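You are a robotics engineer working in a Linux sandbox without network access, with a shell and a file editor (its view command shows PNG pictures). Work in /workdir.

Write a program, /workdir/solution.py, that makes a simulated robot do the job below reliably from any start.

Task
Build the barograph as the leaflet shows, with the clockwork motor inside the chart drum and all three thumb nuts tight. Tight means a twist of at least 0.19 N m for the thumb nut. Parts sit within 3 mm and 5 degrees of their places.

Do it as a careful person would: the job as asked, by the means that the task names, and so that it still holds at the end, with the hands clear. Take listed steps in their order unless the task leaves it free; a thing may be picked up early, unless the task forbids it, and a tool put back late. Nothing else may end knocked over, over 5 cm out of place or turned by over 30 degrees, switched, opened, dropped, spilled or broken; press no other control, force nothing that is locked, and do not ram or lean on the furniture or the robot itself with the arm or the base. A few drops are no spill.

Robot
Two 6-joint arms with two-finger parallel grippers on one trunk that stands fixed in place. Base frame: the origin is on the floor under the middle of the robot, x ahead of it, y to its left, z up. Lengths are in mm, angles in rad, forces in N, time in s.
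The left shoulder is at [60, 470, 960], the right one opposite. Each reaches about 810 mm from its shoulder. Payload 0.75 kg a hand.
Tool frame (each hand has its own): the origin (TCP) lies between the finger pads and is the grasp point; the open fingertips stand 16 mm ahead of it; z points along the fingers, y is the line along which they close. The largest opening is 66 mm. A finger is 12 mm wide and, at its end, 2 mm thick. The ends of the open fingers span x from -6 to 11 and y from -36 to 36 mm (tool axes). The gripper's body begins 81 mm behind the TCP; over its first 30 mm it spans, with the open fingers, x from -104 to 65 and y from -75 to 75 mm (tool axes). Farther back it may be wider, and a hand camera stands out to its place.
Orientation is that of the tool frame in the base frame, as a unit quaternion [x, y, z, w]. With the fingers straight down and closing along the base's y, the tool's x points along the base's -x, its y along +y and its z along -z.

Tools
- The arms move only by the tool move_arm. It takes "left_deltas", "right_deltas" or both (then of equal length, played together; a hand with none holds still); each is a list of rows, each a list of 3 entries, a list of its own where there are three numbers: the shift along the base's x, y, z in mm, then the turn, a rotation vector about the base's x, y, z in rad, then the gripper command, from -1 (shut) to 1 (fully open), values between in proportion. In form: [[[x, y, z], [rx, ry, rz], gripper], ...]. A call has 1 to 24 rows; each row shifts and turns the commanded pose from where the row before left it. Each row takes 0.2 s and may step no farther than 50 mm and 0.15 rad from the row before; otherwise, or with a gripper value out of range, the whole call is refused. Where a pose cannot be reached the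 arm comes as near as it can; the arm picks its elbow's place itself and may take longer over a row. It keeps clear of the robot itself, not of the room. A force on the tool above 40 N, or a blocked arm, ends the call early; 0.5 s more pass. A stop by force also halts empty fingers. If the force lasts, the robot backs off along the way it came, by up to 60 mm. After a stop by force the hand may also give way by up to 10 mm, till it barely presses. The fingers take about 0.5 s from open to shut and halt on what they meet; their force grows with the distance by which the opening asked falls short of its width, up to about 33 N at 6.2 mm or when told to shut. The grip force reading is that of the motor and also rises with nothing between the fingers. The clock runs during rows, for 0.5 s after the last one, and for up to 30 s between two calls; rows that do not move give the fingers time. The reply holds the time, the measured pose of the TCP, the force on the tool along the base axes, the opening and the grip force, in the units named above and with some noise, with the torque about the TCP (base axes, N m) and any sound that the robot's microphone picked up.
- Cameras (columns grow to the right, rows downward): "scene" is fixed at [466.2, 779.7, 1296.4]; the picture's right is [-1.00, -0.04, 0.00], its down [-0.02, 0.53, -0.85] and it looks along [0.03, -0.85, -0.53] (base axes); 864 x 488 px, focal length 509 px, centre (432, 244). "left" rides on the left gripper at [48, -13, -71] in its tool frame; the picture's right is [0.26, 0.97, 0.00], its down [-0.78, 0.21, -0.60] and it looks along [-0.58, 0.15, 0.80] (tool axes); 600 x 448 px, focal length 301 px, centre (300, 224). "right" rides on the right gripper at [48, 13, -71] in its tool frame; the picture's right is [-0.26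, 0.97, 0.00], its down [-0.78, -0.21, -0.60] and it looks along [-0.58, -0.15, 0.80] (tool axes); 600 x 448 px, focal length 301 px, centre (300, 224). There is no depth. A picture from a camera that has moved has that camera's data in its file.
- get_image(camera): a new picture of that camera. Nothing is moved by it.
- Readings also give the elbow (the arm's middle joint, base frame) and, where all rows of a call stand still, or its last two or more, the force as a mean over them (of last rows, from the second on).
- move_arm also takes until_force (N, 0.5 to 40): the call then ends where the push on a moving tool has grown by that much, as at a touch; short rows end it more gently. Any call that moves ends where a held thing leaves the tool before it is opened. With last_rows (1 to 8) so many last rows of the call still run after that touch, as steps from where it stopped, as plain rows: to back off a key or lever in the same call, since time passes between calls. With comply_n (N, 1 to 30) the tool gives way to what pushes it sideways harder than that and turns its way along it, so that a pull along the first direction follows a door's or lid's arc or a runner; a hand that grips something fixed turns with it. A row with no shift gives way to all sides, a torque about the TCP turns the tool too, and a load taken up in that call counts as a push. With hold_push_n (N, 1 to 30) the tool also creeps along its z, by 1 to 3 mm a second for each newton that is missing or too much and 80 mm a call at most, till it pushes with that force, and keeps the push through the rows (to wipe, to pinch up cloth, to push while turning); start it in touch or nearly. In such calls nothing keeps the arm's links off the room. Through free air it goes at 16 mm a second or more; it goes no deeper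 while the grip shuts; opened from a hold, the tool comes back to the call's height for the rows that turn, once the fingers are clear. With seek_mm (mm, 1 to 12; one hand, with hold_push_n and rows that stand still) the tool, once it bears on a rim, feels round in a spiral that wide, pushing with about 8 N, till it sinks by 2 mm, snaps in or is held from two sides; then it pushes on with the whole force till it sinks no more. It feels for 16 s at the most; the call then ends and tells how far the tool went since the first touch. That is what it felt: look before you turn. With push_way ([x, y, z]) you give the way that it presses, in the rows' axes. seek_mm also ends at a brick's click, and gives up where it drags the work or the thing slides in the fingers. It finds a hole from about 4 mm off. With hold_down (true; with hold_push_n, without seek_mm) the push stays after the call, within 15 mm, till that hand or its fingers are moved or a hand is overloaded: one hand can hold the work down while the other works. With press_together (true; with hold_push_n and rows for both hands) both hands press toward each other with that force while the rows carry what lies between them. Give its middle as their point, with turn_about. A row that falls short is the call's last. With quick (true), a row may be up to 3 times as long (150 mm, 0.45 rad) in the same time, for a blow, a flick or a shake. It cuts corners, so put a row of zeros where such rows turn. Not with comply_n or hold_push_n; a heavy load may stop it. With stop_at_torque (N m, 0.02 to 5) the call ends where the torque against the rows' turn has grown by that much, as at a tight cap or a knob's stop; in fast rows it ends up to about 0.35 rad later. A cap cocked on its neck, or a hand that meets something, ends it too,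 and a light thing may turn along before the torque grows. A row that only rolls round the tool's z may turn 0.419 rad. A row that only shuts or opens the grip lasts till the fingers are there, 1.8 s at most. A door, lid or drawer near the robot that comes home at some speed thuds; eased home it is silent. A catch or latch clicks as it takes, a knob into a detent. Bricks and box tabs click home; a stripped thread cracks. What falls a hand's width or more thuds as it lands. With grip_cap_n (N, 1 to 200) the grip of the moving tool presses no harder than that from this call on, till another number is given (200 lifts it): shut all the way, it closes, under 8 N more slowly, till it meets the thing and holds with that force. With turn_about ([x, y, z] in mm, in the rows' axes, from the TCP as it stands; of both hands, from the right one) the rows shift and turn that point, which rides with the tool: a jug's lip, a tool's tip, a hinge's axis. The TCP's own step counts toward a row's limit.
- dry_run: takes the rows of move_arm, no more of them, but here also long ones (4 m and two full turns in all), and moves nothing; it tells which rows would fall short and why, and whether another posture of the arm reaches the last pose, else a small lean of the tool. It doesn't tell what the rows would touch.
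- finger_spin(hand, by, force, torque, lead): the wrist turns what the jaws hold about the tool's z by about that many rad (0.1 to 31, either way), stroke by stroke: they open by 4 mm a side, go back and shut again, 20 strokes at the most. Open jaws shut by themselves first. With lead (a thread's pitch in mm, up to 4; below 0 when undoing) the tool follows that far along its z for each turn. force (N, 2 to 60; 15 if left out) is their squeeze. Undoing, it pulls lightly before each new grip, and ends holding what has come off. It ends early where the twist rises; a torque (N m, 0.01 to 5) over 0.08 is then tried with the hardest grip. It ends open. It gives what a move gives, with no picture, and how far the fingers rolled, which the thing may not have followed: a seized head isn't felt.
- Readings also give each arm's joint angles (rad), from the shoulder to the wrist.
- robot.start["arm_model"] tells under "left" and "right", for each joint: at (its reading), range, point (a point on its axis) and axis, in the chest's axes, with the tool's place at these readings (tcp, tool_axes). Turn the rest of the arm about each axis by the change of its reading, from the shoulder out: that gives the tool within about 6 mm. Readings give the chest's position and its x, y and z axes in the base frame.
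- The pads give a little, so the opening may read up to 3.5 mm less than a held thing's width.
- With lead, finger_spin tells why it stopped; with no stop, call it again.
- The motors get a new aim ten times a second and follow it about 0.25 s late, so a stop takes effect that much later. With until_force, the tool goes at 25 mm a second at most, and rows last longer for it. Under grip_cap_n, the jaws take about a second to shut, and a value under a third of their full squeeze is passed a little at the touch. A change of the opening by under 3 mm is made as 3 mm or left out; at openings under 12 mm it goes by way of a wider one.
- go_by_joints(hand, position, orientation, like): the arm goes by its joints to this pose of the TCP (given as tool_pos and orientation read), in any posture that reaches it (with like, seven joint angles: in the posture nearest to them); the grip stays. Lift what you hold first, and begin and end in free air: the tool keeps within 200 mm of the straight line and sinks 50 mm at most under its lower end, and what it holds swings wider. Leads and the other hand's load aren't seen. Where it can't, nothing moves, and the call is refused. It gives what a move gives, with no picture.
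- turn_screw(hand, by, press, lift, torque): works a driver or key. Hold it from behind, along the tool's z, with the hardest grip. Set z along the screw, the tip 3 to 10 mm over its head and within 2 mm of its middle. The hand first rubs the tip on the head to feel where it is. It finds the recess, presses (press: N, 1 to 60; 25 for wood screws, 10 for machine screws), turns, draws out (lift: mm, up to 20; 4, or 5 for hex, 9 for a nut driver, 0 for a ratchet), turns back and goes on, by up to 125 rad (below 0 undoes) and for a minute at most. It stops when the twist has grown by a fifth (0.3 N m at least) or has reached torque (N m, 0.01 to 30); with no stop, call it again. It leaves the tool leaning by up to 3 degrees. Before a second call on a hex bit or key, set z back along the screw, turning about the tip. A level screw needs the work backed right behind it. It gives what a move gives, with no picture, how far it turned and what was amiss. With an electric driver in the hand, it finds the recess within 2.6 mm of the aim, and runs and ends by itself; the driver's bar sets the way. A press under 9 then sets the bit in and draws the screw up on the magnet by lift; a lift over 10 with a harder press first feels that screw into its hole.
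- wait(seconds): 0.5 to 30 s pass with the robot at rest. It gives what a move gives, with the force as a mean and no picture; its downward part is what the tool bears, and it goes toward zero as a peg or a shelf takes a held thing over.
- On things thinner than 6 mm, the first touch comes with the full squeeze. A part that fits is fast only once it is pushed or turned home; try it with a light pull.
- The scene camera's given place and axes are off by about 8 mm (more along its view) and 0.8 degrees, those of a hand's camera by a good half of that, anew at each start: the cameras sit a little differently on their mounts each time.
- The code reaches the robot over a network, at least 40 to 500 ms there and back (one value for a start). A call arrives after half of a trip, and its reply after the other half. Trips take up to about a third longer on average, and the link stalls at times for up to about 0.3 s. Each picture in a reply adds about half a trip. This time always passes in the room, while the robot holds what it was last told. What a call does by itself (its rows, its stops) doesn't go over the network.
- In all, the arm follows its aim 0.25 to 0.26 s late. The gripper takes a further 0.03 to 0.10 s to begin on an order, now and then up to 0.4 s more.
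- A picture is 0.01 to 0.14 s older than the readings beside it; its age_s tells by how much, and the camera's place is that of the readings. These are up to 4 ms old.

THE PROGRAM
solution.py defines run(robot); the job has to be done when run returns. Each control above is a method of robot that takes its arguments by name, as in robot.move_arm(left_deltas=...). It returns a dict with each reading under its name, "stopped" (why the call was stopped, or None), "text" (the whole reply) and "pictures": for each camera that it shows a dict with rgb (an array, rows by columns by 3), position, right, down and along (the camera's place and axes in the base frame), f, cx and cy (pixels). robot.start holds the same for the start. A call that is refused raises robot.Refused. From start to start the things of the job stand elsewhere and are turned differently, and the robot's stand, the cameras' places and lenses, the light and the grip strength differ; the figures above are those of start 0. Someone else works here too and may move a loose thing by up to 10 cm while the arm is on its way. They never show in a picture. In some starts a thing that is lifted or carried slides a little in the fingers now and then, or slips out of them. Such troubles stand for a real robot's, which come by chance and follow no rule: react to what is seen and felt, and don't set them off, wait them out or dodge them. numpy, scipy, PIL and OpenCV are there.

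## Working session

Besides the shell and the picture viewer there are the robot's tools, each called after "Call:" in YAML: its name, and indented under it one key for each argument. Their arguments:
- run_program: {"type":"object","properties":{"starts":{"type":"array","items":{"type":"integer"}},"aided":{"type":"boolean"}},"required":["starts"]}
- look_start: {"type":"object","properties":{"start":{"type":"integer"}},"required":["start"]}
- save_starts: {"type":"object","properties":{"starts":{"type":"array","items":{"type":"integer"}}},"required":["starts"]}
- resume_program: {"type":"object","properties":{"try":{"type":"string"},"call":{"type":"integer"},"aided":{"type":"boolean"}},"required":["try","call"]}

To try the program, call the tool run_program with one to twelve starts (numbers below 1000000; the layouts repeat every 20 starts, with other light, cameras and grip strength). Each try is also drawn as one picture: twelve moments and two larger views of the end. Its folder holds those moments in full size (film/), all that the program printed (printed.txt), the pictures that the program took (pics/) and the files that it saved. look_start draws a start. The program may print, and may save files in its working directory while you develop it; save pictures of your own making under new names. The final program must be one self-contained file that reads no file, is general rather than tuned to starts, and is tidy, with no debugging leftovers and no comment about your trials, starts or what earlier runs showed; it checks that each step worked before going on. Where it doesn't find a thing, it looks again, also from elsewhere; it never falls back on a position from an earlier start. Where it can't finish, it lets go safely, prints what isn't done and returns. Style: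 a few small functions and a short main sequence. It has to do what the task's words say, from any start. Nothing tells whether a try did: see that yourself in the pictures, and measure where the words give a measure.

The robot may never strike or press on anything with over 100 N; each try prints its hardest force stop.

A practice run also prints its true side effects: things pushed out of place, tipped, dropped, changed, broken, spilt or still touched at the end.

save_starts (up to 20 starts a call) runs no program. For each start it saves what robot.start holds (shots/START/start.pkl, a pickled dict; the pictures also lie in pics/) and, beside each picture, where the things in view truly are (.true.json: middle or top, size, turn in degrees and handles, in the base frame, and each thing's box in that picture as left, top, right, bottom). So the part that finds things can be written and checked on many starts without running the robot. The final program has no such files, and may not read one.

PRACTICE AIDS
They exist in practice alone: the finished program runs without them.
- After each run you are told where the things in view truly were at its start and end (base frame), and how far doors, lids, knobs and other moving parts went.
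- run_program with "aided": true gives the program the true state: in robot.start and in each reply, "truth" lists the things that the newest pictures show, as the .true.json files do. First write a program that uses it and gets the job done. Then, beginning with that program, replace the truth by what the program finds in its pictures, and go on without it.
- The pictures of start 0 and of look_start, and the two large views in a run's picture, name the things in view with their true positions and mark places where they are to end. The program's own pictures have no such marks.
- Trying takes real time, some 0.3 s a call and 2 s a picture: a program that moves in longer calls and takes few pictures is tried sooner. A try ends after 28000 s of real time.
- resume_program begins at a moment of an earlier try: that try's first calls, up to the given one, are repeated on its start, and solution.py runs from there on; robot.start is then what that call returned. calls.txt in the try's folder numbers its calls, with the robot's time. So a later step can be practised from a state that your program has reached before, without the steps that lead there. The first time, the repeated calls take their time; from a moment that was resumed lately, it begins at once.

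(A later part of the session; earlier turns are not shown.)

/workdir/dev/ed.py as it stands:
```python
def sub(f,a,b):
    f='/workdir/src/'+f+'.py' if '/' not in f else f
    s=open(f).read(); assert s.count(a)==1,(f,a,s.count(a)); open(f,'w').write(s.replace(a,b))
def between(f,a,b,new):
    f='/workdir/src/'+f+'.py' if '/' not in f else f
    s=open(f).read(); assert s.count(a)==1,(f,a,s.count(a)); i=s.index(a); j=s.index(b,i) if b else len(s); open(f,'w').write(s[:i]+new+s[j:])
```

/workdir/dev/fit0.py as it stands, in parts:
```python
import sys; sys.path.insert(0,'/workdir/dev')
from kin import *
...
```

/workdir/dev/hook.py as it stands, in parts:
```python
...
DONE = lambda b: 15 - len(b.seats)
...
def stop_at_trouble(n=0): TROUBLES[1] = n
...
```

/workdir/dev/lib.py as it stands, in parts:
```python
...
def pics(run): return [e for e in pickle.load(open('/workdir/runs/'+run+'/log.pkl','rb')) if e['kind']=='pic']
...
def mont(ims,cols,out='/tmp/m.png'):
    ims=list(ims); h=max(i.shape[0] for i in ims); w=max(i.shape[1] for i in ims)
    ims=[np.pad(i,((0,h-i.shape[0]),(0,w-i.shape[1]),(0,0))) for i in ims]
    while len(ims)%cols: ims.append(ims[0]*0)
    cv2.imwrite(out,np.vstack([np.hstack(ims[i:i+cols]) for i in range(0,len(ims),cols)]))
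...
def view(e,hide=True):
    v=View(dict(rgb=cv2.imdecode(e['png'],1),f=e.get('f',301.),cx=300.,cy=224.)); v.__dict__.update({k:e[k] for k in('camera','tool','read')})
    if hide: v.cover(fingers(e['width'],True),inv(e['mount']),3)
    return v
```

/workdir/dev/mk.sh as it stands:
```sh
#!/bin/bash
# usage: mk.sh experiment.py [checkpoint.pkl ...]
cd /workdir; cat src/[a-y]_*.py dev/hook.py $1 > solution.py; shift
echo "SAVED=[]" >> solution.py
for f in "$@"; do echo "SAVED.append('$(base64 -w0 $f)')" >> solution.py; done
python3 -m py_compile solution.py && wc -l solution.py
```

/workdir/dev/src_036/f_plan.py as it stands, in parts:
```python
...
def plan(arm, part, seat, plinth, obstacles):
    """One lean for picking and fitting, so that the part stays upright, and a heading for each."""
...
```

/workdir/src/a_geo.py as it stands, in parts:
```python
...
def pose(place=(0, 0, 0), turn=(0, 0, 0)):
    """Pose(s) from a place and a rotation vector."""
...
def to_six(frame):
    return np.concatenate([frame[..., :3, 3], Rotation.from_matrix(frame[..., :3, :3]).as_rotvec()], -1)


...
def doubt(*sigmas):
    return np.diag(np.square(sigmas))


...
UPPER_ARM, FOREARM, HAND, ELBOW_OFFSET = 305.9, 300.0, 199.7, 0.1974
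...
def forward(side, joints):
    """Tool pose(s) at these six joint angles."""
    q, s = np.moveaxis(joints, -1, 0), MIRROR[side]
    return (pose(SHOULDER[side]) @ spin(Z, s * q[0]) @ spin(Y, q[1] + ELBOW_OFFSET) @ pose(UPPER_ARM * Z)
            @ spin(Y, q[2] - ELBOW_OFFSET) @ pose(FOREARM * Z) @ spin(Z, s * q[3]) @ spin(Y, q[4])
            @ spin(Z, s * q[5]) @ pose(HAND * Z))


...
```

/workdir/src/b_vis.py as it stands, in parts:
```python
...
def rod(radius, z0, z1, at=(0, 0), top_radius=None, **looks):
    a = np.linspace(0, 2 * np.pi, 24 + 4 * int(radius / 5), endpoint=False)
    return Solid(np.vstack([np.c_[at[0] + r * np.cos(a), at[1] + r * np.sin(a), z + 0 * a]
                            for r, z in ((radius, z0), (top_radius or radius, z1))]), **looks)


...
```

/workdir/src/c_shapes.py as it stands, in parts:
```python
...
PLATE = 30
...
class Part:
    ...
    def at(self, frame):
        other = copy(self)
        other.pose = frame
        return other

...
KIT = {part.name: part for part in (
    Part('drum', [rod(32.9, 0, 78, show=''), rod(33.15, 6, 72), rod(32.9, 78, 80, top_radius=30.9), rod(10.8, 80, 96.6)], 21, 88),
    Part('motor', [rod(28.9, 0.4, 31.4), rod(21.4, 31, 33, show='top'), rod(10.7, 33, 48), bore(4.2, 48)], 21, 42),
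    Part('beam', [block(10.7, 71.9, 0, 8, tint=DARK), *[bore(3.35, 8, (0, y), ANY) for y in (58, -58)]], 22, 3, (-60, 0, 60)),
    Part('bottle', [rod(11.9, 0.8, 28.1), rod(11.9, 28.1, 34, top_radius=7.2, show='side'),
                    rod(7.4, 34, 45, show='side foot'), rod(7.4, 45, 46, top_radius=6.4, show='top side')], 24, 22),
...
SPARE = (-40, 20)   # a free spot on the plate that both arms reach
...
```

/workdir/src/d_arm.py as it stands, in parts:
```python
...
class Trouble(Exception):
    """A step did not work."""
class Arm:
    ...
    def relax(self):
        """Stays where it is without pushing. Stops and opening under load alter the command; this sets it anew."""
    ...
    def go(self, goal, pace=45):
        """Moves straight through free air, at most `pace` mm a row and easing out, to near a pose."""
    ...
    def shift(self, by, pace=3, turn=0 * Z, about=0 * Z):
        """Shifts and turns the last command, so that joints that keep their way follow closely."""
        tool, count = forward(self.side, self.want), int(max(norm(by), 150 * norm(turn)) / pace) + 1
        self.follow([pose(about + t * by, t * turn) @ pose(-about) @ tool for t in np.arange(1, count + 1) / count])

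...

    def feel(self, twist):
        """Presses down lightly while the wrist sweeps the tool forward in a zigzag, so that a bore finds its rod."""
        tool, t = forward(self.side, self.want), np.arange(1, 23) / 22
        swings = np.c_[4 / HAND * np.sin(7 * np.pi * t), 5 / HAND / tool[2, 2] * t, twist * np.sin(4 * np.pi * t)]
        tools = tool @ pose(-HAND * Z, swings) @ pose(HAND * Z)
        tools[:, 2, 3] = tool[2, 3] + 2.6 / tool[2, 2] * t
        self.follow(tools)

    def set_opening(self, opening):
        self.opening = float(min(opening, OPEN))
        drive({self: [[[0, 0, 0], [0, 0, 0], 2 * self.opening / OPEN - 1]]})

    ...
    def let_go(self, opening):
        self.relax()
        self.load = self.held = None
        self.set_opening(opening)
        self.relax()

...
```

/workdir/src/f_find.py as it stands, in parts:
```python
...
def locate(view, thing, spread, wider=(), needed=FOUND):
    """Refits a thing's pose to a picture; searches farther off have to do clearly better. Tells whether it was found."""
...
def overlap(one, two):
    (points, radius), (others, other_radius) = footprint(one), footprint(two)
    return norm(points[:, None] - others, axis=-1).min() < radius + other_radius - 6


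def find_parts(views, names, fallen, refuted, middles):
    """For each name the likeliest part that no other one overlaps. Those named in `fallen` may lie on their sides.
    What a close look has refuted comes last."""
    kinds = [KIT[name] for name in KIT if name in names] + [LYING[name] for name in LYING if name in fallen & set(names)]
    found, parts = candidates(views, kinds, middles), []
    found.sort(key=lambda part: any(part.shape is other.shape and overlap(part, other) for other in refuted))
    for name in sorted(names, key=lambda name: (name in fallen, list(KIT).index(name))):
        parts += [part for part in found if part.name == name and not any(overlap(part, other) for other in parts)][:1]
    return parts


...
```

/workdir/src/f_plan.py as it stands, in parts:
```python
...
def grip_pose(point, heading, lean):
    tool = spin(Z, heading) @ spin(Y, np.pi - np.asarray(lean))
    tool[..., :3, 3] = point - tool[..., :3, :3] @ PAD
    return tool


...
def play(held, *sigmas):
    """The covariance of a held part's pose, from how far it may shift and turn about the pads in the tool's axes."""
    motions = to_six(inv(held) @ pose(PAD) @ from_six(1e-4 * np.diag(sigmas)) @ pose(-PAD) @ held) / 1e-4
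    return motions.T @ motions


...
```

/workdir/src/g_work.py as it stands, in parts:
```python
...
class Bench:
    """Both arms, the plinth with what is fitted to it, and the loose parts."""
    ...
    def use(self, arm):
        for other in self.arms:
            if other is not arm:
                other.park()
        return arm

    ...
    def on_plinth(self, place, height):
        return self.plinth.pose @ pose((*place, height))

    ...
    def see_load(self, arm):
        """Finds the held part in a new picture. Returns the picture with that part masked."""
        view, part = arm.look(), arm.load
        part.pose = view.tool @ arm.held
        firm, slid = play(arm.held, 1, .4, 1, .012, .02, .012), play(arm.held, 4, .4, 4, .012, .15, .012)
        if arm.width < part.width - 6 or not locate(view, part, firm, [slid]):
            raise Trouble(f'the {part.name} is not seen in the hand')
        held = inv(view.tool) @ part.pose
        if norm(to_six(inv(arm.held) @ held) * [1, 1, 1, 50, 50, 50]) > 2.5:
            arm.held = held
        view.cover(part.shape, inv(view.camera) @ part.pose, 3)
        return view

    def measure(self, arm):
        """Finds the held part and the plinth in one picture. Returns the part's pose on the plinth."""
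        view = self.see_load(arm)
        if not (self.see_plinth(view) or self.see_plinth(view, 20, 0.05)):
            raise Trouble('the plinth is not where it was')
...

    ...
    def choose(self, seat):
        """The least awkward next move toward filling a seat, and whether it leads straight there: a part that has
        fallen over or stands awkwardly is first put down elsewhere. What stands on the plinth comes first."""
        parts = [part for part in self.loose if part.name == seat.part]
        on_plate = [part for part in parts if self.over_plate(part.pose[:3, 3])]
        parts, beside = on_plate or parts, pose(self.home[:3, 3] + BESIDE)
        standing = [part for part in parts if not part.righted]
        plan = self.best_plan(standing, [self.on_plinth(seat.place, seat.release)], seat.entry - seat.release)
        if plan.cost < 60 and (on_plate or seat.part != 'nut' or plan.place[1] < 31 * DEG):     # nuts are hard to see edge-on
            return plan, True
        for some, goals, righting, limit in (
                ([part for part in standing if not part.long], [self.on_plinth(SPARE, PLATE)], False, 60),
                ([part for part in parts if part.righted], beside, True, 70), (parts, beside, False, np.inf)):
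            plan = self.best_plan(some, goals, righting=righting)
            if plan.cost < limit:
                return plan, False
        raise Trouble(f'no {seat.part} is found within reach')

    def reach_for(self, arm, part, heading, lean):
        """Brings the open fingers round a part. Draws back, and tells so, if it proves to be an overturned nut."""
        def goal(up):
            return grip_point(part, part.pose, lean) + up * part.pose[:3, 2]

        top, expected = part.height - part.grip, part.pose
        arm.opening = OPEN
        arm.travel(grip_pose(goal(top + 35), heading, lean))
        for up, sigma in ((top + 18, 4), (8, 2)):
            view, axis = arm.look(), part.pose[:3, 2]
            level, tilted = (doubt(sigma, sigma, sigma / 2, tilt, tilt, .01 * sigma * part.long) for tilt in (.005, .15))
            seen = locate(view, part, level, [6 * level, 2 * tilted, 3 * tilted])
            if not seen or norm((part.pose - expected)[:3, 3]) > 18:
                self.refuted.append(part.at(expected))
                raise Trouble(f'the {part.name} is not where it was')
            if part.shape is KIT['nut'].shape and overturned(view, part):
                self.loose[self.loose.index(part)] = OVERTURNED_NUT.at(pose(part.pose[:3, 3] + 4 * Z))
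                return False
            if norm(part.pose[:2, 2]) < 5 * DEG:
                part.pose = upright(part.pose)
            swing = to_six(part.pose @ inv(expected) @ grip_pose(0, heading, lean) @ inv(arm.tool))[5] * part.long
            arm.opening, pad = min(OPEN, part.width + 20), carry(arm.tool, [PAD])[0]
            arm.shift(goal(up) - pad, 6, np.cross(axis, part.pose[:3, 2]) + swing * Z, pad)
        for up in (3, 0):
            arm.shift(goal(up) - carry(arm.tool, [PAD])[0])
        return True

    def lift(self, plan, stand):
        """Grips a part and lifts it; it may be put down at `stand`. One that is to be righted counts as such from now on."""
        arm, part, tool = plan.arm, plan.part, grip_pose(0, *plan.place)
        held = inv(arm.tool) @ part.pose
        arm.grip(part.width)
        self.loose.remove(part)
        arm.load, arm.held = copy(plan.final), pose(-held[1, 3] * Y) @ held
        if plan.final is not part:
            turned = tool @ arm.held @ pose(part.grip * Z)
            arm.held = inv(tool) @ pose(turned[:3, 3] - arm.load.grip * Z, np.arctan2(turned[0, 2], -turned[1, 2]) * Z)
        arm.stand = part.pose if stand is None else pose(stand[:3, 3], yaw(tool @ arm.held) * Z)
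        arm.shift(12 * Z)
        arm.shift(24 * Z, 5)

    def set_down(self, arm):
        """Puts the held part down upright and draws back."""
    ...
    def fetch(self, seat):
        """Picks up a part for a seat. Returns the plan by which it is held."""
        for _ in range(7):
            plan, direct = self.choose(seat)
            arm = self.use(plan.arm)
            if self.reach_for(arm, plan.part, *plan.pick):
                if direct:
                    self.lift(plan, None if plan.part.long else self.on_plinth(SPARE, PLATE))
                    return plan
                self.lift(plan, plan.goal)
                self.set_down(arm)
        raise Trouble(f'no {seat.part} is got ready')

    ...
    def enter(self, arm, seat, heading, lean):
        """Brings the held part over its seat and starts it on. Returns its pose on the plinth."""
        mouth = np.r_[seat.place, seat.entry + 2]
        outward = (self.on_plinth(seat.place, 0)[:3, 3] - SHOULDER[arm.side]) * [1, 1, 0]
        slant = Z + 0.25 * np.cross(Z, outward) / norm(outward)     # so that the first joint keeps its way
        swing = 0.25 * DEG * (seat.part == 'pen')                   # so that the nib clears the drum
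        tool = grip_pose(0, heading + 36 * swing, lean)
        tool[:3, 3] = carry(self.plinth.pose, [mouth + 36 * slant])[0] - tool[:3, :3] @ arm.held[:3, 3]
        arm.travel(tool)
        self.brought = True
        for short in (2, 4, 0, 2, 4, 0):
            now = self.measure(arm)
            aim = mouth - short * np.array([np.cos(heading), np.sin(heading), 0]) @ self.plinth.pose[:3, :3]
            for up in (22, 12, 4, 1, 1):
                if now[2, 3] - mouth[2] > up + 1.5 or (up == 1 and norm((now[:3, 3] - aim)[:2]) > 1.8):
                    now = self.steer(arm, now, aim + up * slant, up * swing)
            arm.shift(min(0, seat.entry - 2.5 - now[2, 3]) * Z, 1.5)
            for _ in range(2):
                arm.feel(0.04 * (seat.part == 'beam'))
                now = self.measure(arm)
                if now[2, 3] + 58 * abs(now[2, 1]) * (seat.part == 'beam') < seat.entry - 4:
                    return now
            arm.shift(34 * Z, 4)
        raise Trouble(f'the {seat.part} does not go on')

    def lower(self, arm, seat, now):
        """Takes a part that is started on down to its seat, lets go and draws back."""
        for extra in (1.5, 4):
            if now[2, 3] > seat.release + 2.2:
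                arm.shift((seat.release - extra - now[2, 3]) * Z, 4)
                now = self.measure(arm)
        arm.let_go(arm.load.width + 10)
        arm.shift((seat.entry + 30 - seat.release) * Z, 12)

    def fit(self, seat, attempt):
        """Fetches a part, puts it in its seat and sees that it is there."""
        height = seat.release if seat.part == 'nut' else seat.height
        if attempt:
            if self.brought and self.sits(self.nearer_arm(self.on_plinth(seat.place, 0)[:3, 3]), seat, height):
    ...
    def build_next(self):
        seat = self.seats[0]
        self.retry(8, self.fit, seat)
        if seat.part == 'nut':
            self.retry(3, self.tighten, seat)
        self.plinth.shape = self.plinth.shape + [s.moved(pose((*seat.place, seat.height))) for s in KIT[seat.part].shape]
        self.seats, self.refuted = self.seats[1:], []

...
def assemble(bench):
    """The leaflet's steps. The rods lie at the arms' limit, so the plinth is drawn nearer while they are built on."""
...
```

```bash
cd /workdir; f=runs/037_start15/out.txt; awk '/== pillar .*call 216/,/TROUBLE/' $f | grep -v "   fit" | sed 's/  */ /g' | cut -c1-165; echo; awk '/== beam .*call 465/,/TROUBLE/' $f | grep -v "   fit" | sed 's/  */ /g'| cut -c1-165; awk '/GAVE UP beam/,/== pen/' $f | sed 's/  */ /g'| cut -c1-200
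```

```text
== pillar (20, 33) right cost 4.9 [ 7.5 27.5] [45. 27.5] True call 216
 picked right call 227 t 463 at [ 674.81 -363.78 857.9 ] F [ 3.3 0.8 -6.8] M [-0.01 -0.11 0.02] w 17.5 f 29.4 held [36.16 0. 73.78] from [ 677.69 -363.36 748.38]
 m 53 [-6.89 6.11 32.03] tilt [ 0.42 -0.47] held [35.12 0.18 74.49] w 17.5 q [0.36, 0.36, 0.37, 0.63, 0.63, 0.63] []
 m 54 [-4.34 2.5 21.55] tilt [-0.35 0.22] held [35.06 0.48 74.99] w 17.5 q [0.42, 0.43, 0.36, 0.66, 0.66, 0.66] [5.0]
 m 55 [-4.26 2.26 18.58] tilt [-0.76 0.05] held [35.05 0.57 75.34] w 17.5 q [0.41, 0.43, 0.34, 0.67, 0.68, 0.69] [1.4]
 m 56 [-3.64 2.83 18.83] tilt [-1.83 -0.12] held [35.58 0.67 74.59] w 17.5 q [0.42, 0.42, 0.39, 0.6, 0.6, 0.61] [2.5]
 m 57 [-1.36 3.17 19.58] tilt [ 0.23 -1.16] held [37.22 1.2 72.54] w 17.5 q [0.43, 0.42, 0.36, 0.56, 0.55, 0.53] [4.4]
 m 58 [ 0.32 4.03 -0.22] tilt [-0.49 -0.82] held [44.56 0.41 83.78] w 16.3 q [0.47, 0.45, 0.69, 0.65, 0.65, 0.66] [1.1]
 feel right call 242 t 497 at [491.78 -10.89 977.24] F [ 0.2 4.4 22. ] M [ 0.01 0.17 -0.04] w 16.3 f 30.2
 m 59 [ 0.05 3.44 -0.58] tilt [2.61 2.13] held [50.03 1.11 79.39] w 16.3 q [0.48, 0.48, 0.65, 0.63, 0.63, 0.65] [1.1]
 feel right call 244 t 504 at [495.74 -7.32 975.16] F [ 1.1 4.8 21.6] M [-0.1 0.26 -0.04] w 16.3 f 30.5
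 m 60 [ 0.23 3.15 -0.47] tilt [5.32 4.84] held [55.67 1.03 72.96] w 16.3 q [0.51, 0.38, 0.68, 0.58, 0.58, 0.59] [1.1]
 m 61 [ 2.8 -4.88 9.22] tilt [3.23 2.49] held [47.9 1.36 78.97] w 16.3 q [0.38, 0.38, 0.65, 0.63, 0.63, 0.65] [1.1]
 m 62 [ 3.32 -4.66 -0.36] tilt [-0.33 1.39] held [48.28 1. 78.57] w 16.3 q [0.66, 0.65, 0.66, 0.63, 0.63, 0.65] [8.7]
 m 63 [-1.74 -3.81 -0.35] tilt [-0.36 0.5 ] held [48.2 0.75 78.39] w 16.3 q [0.63, 0.63, 0.63, 0.67, 0.67, 0.68] [0.9]
 feel right call 253 t 524 at [483.95 -13.05 975.23] F [-0.2 -1.1 10. ] M [-0.37 0.1 -0.06] w 16.3 f 29.7
 m 64 [-5.17 0.91 -0.05] tilt [1.16 2.7 ] held [53.48 -0.22 73.87] w 16.3 q [0.37, 0.37, 0.65, 0.64, 0.64, 0.64] [0.9]
 feel right call 255 t 532 at [487.26 -8.23 974.5 ] F [-3. -3. 11.9] M [-0.29 0.05 -0.03] w 16.3 f 29.9
 m 65 [-4.86 2.38 -0. ] tilt [3.04 5.25] held [59.36 -0.48 68.58] w 16.3 q [0.43, 0.34, 0.7, 0.52, 0.52, 0.52] [0.9]
 m 66 [-10.03 -2.06 16. ] tilt [4.69 6.44] held [58.81 -0.64 68.43] w 16.3 q [0.68, 0.68, 0.68, 0.6, 0.59, 0.6] [0.9]
!! TROUBLE fit the plinth is not where it was pic 68 fit 162 ['left call 260 t 385 at [ 329.84 399.84 1000.18] F [ 7.2 -2.3 0.5] M [-0.13 -0.16 -0.04] w 65.5 f 0.1',

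== beam (20, -25) right cost 4.8 [95.35 15. ] [90.13 15. ] True call 465
 picked right call 476 t 983 at [ 534.04 -379.71 804. ] F [ 0.3 0.2 -7.3] M [ 0. -0.2 -0.06] w 20.9 f 30.2 held [ 4.42 0. 13.73] from [ 534.65 -380.21 756.71]
 m 122 [-5.76 4.1 33.24] tilt [0.21 0.7 ] yaw -0.1 held [ 4.16 0.1 13.42] w 20.9 q [0.81, 0.81, 0.58, 0.58, 0.58, 0.6] [1.9]
 m 123 [-4.57 3.85 23.73] tilt [ 0.03 -0.1 ] yaw -0.1 held [ 4.25 0.13 13.42] w 20.9 q [0.79, 0.79, 0.8, 0.58, 0.58, 0.6] [3.1]
 m 124 [-2.1 1.11 17.27] tilt [-0.17 -0.25] yaw -0.2 held [ 4.1 0. 13.1] w 20.9 q [0.8, 0.8, 0.81, 0.56, 0.56, 0.58] [0.2]
 m 125 [-0.33 -1.92 5.05] tilt [-0.58 -0.4 ] yaw -0.0 held [ 4.44 0.38 13.32] w 20.9 q [0.82, 0.82, 0.82, 0.57, 0.57, 0.58] [0.9]
 m 126 [ 0.23 -2.2 3.39] tilt [-0.55 -0.33] yaw 0.1 held [ 4.39 0.37 13.26] w 20.9 q [0.8, 0.8, 0.81, 0.57, 0.57, 0.58] [1.4]
 feel right call 489 t 1013 at [491.35 -72.92 887.83] F [3.5 2.5 2.5] M [-0.18 0.06 0.09] w 21.2 f 30.2
 m 127 [-0.67 -0.15 -9.66] tilt [-0.46 0.43] yaw -0.4 held [ 4.07 0.4 12.44] w 21.2 q [0.65, 0.64, 0.6, 0.54, 0.54, 0.56] [1.4]
 true [ 0. 1. 137.] yaw -90.0 tilt 1;
 m 128 [ 0.61 -0.54 -13.39] tilt [-0.18 0.12] yaw -0.2 held [ 4.89 0.22 13.18] w 21.2 q [0.63, 0.66, 0.71, 0.56, 0.56, 0.37] [1.4]
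 true [ 1. 1. 134.] yaw -90.0 tilt 1;
 m 129 [ 0.89 0.17 -13.69] tilt [-0.59 0.09] yaw -0.1 held [ 4.96 0.42 13.19] w 21.2 q [0.46, 0.67, 0.62, 0.56, 0.56, 0.32] [1.4]
 true [ 1. 1. 134.] yaw -90.0 tilt 1;
 sits False [0.58, 0.54, 0.67] [ 0.4 0.63 8.59 -0.21 -0.28 -0.3 ] ('[ 1. 1. 134.] yaw -90.0 tilt 0;', ([471.0, -48.0, 812.0], -90.0))
!! TROUBLE fit the beam is not seen in its place pic 133 fit 446 ['left call 508 t 627 at [ 329.96 401.03 1000.88] F [ 6. -3.4 0.9] M [ 0.02 -0.1 -0.05] w 65.5 f 0.1
GAVE UP beam
 fit 468 pic 151 see_plinth n=21 share 0.56 moved [ 0.62 -1.05 -0.65 -0.03 -0.16 -0.1 ] sd [0.06 0.23 0.09 0.07 0.05 0.05]
 fit 469 pic 151 see_plinth n=21 share 0.56 moved [ 0.62 -1.05 -0.65 -0.03 -0.15 -0.1 ] sd [0.06 0.23 0.09 0.07 0.05 0.05]
 fit 470 pic 151 see_plinth n=21 share 0.56 moved [ 0.63 -1.09 -0.66 -0.05 -0.18 -0.11] sd [0.06 0.23 0.09 0.08 0.05 0.05]
 fit 471 pic 152 see_plinth n=21 share 0.50 moved [-0.75 0.53 0.1 0.11 0.06 0.06] sd [0.1 0.08 0.1 0.05 0.07 0.04]
 fit 472 pic 152 see_plinth n=21 share 0.50 moved [-0.75 0.53 0.1 0.11 0.06 0.06] sd [0.1 0.08 0.1 0.05 0.07 0.04]
 fit 473 pic 152 see_plinth n=21 share 0.50 moved [-0.76 0.53 0.11 0.12 0.06 0.06] sd [0.1 0.08 0.1 0.05 0.07 0.04]
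 fit 474 pic 153 see_plinth n=21 share 0.18 moved [-0.29 -0.12 0.29 0.4 0.12 0.51] sd [0.39 0.15 0.33 0.14 0.22 0.2 ]
 fit 475 pic 153 see_plinth n=21 share 0.59 moved [-18.92 1.7 0.04 -0.07 -0.05 1.64] sd [0.22 0.09 0.18 0.09 0.11 0.1 ]
 fit 476 pic 153 see_plinth n=21 share 0.59 moved [-18.91 1.7 0.05 -0.07 -0.07 1.63] sd [0.22 0.09 0.18 0.09 0.12 0.1 ]
!! TROUBLE move_plinth the plinth has not got to its place pic 154 fit 476 ['left call 598 t 1231 at [329.02 399.95 999.46] F [ 6.1 -2.9 1.1] M [-0.17 -0.17 -0.01] w 40.0 f 0.1', 'right call 598 t 124
CHECKPOINT trouble598 call 598
Trouble: the plinth has not got to its place
 fit 477 pic 154 see_plinth n=21 share 0.58 moved [-0.1 0.04 -0.06 -0.08 -0.09 -0.02] sd [0.26 0.1 0.2 0.1 0.12 0.12]
 fit 478 pic 154 see_plinth n=21 share 0.58 moved [-0.1 0.04 -0.05 -0.08 -0.09 -0.02] sd [0.26 0.1 0.2 0.1 0.12 0.12]
 fit 479 pic 154 see_plinth n=21 share 0.58 moved [-0.07 0.04 -0.04 -0.09 -0.12 -0.03] sd [0.27 0.1 0.2 0.1 0.13 0.12]
 fit 480 pic 155 see_plinth n=21 share 0.55 moved [ 0.6 -0.24 -0.71 -0.13 -0.33 0.06] sd [0.06 0.22 0.1 0.08 0.06 0.05]
 fit 481 pic 155 see_plinth n=21 share 0.55 moved [ 0.6 -0.24 -0.71 -0.12 -0.34 0.07] sd [0.06 0.22 0.1 0.08 0.06 0.05]
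 fit 482 pic 155 see_plinth n=21 share 0.55 moved [ 0.62 -0.3 -0.7 -0.17 -0.38 0.06] sd [0.06 0.22 0.1 0.08 0.06 0.05]
 fit 483 pic 156 see_plinth n=21 share 0.48 moved [-0.77 0.3 0.55 0.12 -0.01 0.27] sd [0.1 0.07 0.1 0.05 0.07 0.04]
 fit 484 pic 156 see_plinth n=21 share 0.48 moved [-0.77 0.3 0.55 0.12 -0.01 0.26] sd [0.1 0.07 0.1 0.05 0.07 0.04]
 fit 485 pic 156 see_plinth n=21 share 0.48 moved [-0.78 0.31 0.56 0.13 -0. 0.27] sd [0.1 0.08 0.1 0.05 0.07 0.04]
 fit 486 pic 157 see_plinth n=21 share 0.57 moved [-6.35 1.04 0.05 -0.11 -0.07 -1.21] sd [0.25 0.1 0.2 0.09 0.12 0.11]
 fit 487 pic 157 see_plinth n=21 share 0.57 moved [-6.35 1.04 0.05 -0.1 -0.07 -1.21] sd [0.25 0.1 0.2 0.09 0.12 0.11]
 fit 488 pic 157 see_plinth n=21 share 0.57 moved [-6.35 1.03 0.07 -0.12 -0.09 -1.23] sd [0.26 0.1 0.2 0.1 0.13 0.11]
plinth [585.27 -49.49 740.05] -1.0914535650822157 goal [591.79 -50.58 740. ] [([585.0, -49.0, 812.0], -91.0, 0)]
CHECKPOINT moved02 call 633
-- real 3064 cpu 646
== pen (-45, -105) right cost 4.8 [95.43 2.5 ] [88.91 2.5 ] True call 633
```

```bash
cd /workdir; cat > dev/t.py <<'E'
import sys; sys.path.insert(0,'dev')
from lib import *
L=pics('037_start9'); M=pics('037_start15')
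ims=[view(e).rgb[::-1,::-1,::-1] for e in (L[72],L[73],L[111],M[56],M[67],M[130])]
mont(ims,3)
E
python3 dev/t.py; grep -A30 "survey room.*call 376" runs/037_start9/out.txt | grep nut | cut -c1-330
```

```text
   nut (array([490.1, 352.7, 744.5]), np.float64(0.0), array([ 2., -2.]))
   nut (array([ 416. , -327.4,  745.2]), np.float64(0.0), array([-3., -1.]))
   nut (array([ 392.3, -435.3,  740.3]), np.float64(0.0), array([  14., -107.]))
   peaks nut 0.227@490,352,744 0.223@375,-328,745 0.217@416,-327,745 0.097@392,-435,740 0.090@464,-309,750 0.083@607,-316,746 0.078@524,-475,754
   peaks nut_lying 0.134@490,353,739 0.120@348,-84,748 0.120@348,-46,757 0.118@605,-312,746 0.115@604,-371,743 0.107@350,6,750 0.105@417,-326,742
   tilted {('ink bottle', (-5597.0, -9610.0, -60018.0), -165.0, 142), ('thumb nut', (488.0, 355.0, 755.0), -92.0, 180), ('thumb nut', (419.0, -326.0, 755.0), 31.0, 180), ('thumb nut', (378.0, -328.0, 755.0), 12.0, 180)}
== nut (20, -25) right cost 0.0 [7.5 0. ] [45.  0.] True call 376
```

View /tmp/m.png

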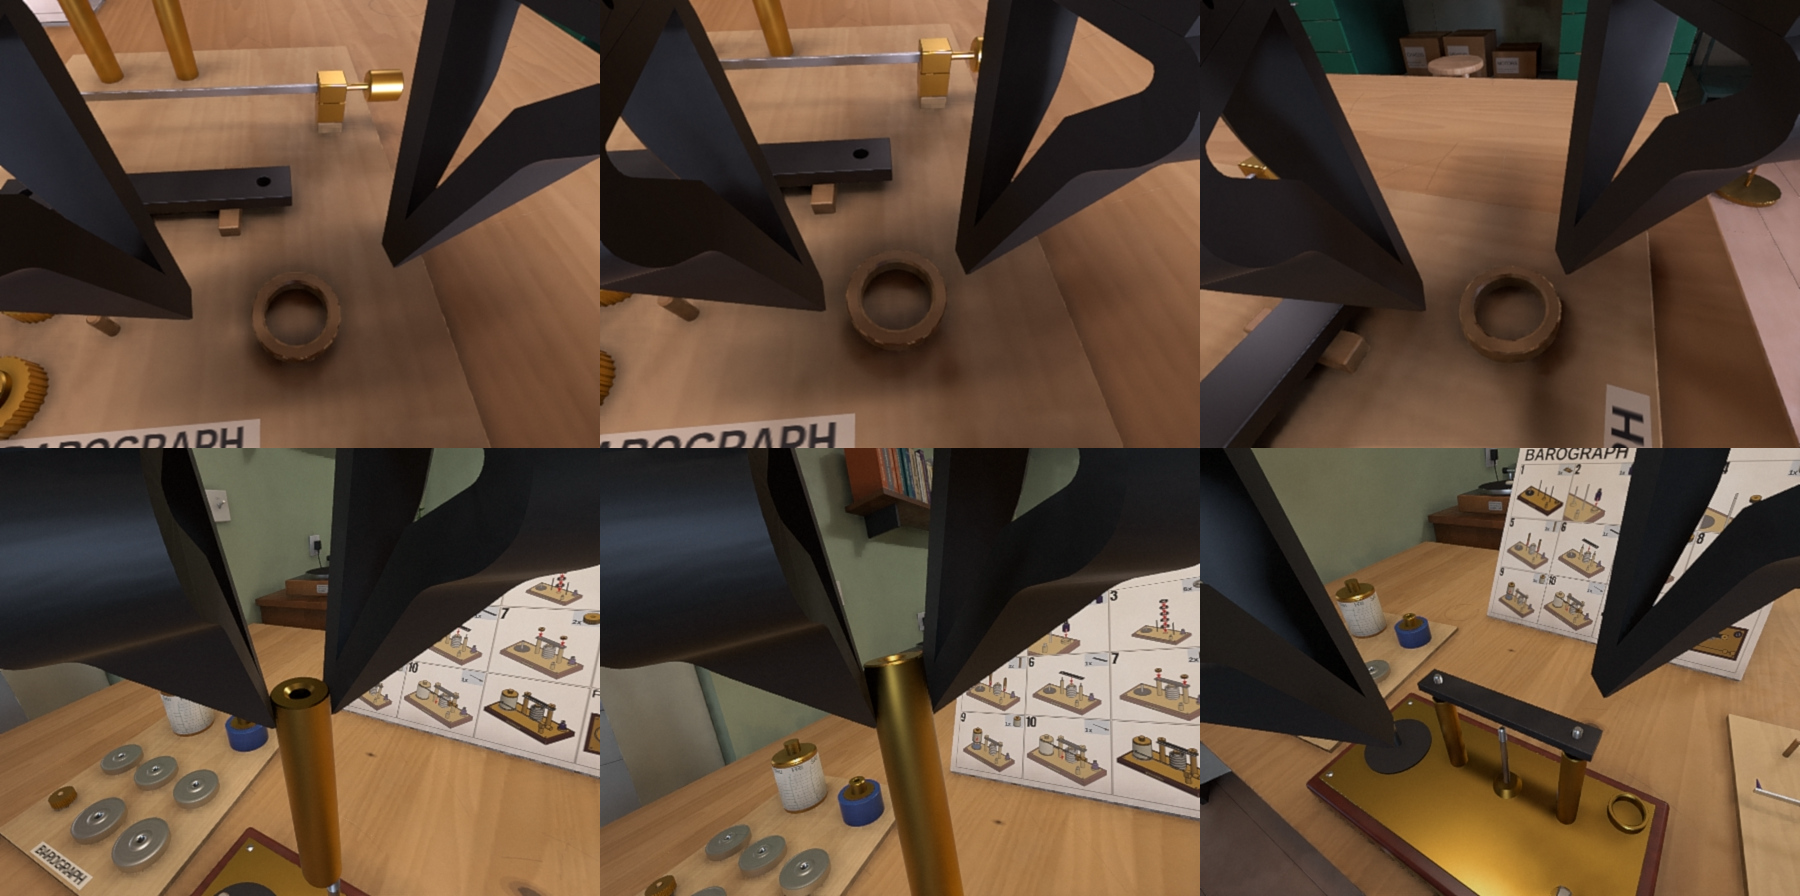

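```bash
cd /workdir; python3 - <<'E'
import sys; sys.path.insert(0,'/workdir/dev')
from ed import *
between('d_arm','    def feel(','        tools = tool @ pose(-HAND','''    def feel(self, onward, twist):
        """Presses down lightly while the wrist sweeps the tool onward in a zigzag, so that a bore finds its rod."""
        tool, t = forward(self.side, self.want), np.arange(1, 23) / 22
        swings = np.c_[4 / HAND * np.sin(7 * np.pi * t), onward / HAND / tool[2, 2] * t, twist * np.sin(4 * np.pi * t)]
''')
sub('g_work',"locate(view, part, firm, [slid])","locate(view, part, firm, [slid, 2 * firm + doubt(0, 0, 12, 0, 0, 0)])")
sub('g_work',"        tool = grip_pose(0, heading + 36","        onward = 5 * (arm.load.grip < 30)                           # a tall part would only swivel in the fingers\n        tool = grip_pose(0, heading + 36")
sub('g_work',"for short in (2, 4, 0, 2, 4, 0):","for short in onward * np.array([.4, .8, 0, .4, .8, 0]):")
sub('g_work',"arm.feel(0.04 * (seat.part == 'beam'))","arm.feel(onward, 0.04 * (seat.part == 'beam'))")
between('g_work','    def lower(','        arm.let_go(arm.load.width + 10)','''    def lower(self, arm, seat, now):
        """Takes a part that is started on past the thread and down to its seat, rocking it if it hangs, and lets go."""
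        for level in sorted({max(seat.entry - 18.5, seat.release), seat.release}, reverse=True):
            for onward in (0, -5, 5, -5, 5):
                if now[2, 3] > level + 2.2:
                    arm.relax()
                    arm.shift((-2.5 if onward else level - 1.5 - now[2, 3]) * Z, 4)
                    if onward:
                        arm.feel(onward, 0.04 * (seat.part == 'beam'))
                    now = self.measure(arm)
        if now[2, 3] > seat.release + 4.5:
            raise Trouble(f'the {seat.part} does not go down')
''')
sub('f_find','''    What a close look has refuted comes last."""''','''    What has been refuted from close by is left out."""''')
sub('f_find','''    found.sort(key=lambda part: any(part.shape is other.shape and overlap(part, other) for other in refuted))
''','''    found = [part for part in found if not any(part.shape is other.shape and overlap(part, other) for other in refuted)]
''')
sub('g_work',"                self.refuted.append(part.at(expected))\n","")
sub('g_work',"        raise Trouble(f'no {seat.part} is found within reach')","        self.refuted = []\n        raise Trouble(f'no {seat.part} is found within reach')")
between('g_work',"            arm = self.use(plan.arm)\n","        raise Trouble(f'no {seat.part} is got ready')",'''            self.refuted.append(copy(plan.part))    # until the fingers have it
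            if self.reach_for(self.use(plan.arm), plan.part, *plan.pick):
                if direct:
                    self.lift(plan, None if plan.part.long else self.on_plinth(SPARE, PLATE))
                    return plan
                self.lift(plan, plan.goal)
                self.set_down(plan.arm)
''')
sub('g_work',"        self.loose.remove(part)\n","        self.loose.remove(part)\n        self.refuted = []\n")
sub('g_work',"        self.seats, self.refuted = self.seats[1:], []","        self.seats = self.seats[1:]")
E
cat > dev/t.py <<'E'
import sys; sys.path.insert(0,'dev')
from lib import *
M=pics('037_start15')
for i in (53,54,55,56):
    e=M[i]; v=view(e); p=KIT['pillar'].at(e['part_pose']); held=inv(v.tool)@p.pose
    firm, slid = play(held, 1, .4, 1, .012, .02, .012), play(held, 4, .4, 4, .012, .15, .012)
    for sp in (2*firm+doubt(0,0,12,0,0,0), slid+doubt(0,0,12,0,0,0)):
        T,_,sh=v.fit(p.shape,inv(v.camera)@p.pose,sp,True,2); print(i,sh.round(2),to_six(inv(p.pose)@v.camera@T)*[1,1,1,57,57,57])
E
python3 dev/t.py; grep -h -B1 "  feel" <(cat runs/036*/out.txt runs/037*/out.txt | grep -E "^  m |  feel|^==" ) | grep "^  m" | sed 's/  */ /g' | cut -c1-100
```

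```text
53 0.72 [  2.48   0.08 -19.37   0.08  -2.18  -0.01]
53 0.72 [  2.46   0.08 -19.28   0.08  -2.26  -0.02]
54 0.72 [  2.28   0.09 -18.95   0.08  -2.08   0.  ]
54 0.72 [  2.25   0.09 -18.85   0.08  -2.17  -0.01]
55 0.72 [  2.48   0.04 -18.59   0.04  -2.18  -0.01]
55 0.72 [  2.46   0.05 -18.51   0.05  -2.24  -0.01]
56 0.73 [  1.54   0.07 -18.97   0.07  -1.48  -0.03]
56 0.73 [  1.52   0.08 -18.91   0.07  -1.53  -0.02]
 m 54 [-0.16 -2.27 2.08] tilt [-0.01 -0.04] held [ 8.77 0.08 31.7 ] w 22.4 q [0.67, 0.67, 0.67, 0.54
 m 80 [-3.33 -1.25 3.86] tilt [-0.17 -0.16] held [ 1.7 -0.15 18.9 ] w 24.6 q [0.56, 0.56, 0.56, 0.56
 m 106 [-1.39 -0.71 2.12] tilt [-0.4 -0.35] held [35.37 -0.19 73.43] w 16.3 q [0.68, 0.68, 0.68, 0.7
 m 134 [-0.98 -0.76 6.68] tilt [-0.86 -0.91] held [25.08 0.13 80.85] w 16.3 q [0.58, 0.62, 0.63, 0.6
 m 135 [-0.7 -0.69 7.53] tilt [2.97 3.28] held [35.03 0.28 75.09] w 16.3 q [0.29, 0.37, 0.64, 0.62, 
 m 142 [-2.64 -2.32 6.8 ] tilt [-1.11 -1.04] held [40.13 0.23 71.02] w 16.3 q [0.62, 0.62, 0.63, 0.6
 m 143 [-2.39 -1.91 7.28] tilt [3.79 3.57] held [49.8 0.63 62.86] w 16.3 q [0.3, 0.31, 0.68, 0.66, 0
 m 149 [1.92 5.01 6.36] tilt [-0.38 -0.62] held [54.8 0.54 56.92] w 16.3 q [0.65, 0.65, 0.65, 0.49, 
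 m 150 [6.13 2.63 5.74] tilt [1.45 1.87] held [59.53 0.39 50.79] w 16.3 q [0.44, 0.44, 0.74, 0.44, 0
 m 55 [ 1.38 -1.09 0.93] tilt [-0.53 -0.45] held [ 8.68 0.23 31.6 ] w 22.5 q [0.68, 0.68, 0.68, 0.51
 m 117 [-0.88 -1.02 3.26] tilt [-0.68 -0.88] held [28.92 -0.34 78.29] w 16.2 q [0.59, 0.6, 0.63, 0.7
 m 144 [-1.58 -0.91 2.97] tilt [-0.29 -0.52] held [ 4.96 -0.65 80.36] w 16.4 q [0.65, 0.65, 0.67, 0.
 m 58 [ 0.32 4.03 -0.22] tilt [-0.49 -0.82] held [44.56 0.41 83.78] w 16.3 q [0.47, 0.45, 0.69, 0.65
 m 59 [ 0.05 3.44 -0.58] tilt [2.61 2.13] held [50.03 1.11 79.39] w 16.3 q [0.48, 0.48, 0.65, 0.63, 
 m 63 [-1.74 -3.81 -0.35] tilt [-0.36 0.5 ] held [48.2 0.75 78.39] w 16.3 q [0.63, 0.63, 0.63, 0.67,
 m 64 [-5.17 0.91 -0.05] tilt [1.16 2.7 ] held [53.48 -0.22 73.87] w 16.3 q [0.37, 0.37, 0.65, 0.64,
 m 93 [-1.89 -0.77 3.7 ] tilt [-0.87 -0.91] held [35.12 0.21 74.68] w 16.3 q [0.61, 0.58, 0.66, 0.73
 m 108 [-2.02 0.15 3.99] tilt [0.59 0.1 ] held [13.28 -0.31 80.75] w 17.0 q [0.61, 0.64, 0.65, 0.67,
 m 109 [ 2.05 0.91 -0.96] tilt [0.78 0.64] held [16.53 -0.11 80.1 ] w 16.3 q [0.61, 0.61, 0.53, 0.66
 m 115 [-2.78 -2.6 3.48] tilt [-0.96 0.6 ] held [23.24 -0.11 80.81] w 16.3 q [0.56, 0.56, 0.7, 0.68,
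 m 126 [ 0.23 -2.2 3.39] tilt [-0.55 -0.33] yaw 0.1 held [ 4.39 0.37 13.26] w 20.9 q [0.8, 0.8, 0.81
 m 164 [-0.4 -1.83 4.33] tilt [-0.82 -0.74] yaw 0.2 held [ 4.7 0.47 21.98] w 16.1 q [0.59, 0.36, 0.3
 m 135 [-0.5 1.19 3.27] tilt [0.1 0.23] held [16.36 -0.14 50.27] w 20.1 q [0.59, 0.59, 0.58, 0.56, 0
```

```bash
cd /workdir; cat > dev/x19.py <<'E'
DROPS = set()
_enter = Bench.enter
def _enter2(b, arm, *a):
    if DONE(b) in DROPS:
        DROPS.remove(DONE(b)); h = RNG.uniform(20, 80); a = RNG.uniform(0, 6.28); arm.shift(h * Z + 3 * np.array([np.cos(a), np.sin(a), 0]), 12); arm.set_opening(arm.width + 9); arm.relax(); print('DROPPED from %.0f' % (36 + h), arm.load.name)
        arm.load = arm.held = None
        raise Trouble('dropped on purpose')
    return _enter(b, arm, *a)
Bench.enter = _enter2
_retry = Bench.retry
Bench.retry = lambda b, n, *a: _retry(b, min(n, 4), *a)
def main(robot):
    global RNG
    RNG = np.random.default_rng(int(abs(robot.start['left_tool_pos'][1]) * 10))
    DROPS.update(k for k, p in ((6, .5), (1, .3)) if RNG.random() < p); print('DROPS', DROPS)
    stop_at_trouble(8)
    assemble(Bench(robot))
    print('BUILT')
E
dev/mk.sh dev/x19.py; rm -rf runs/0[0-2]*/pics runs/03[0-5]*/pics; df -h /workdir | tail -1
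```

```text
1377 solution.py
/dev/vda        252G  2.5G   79G   4% /
```

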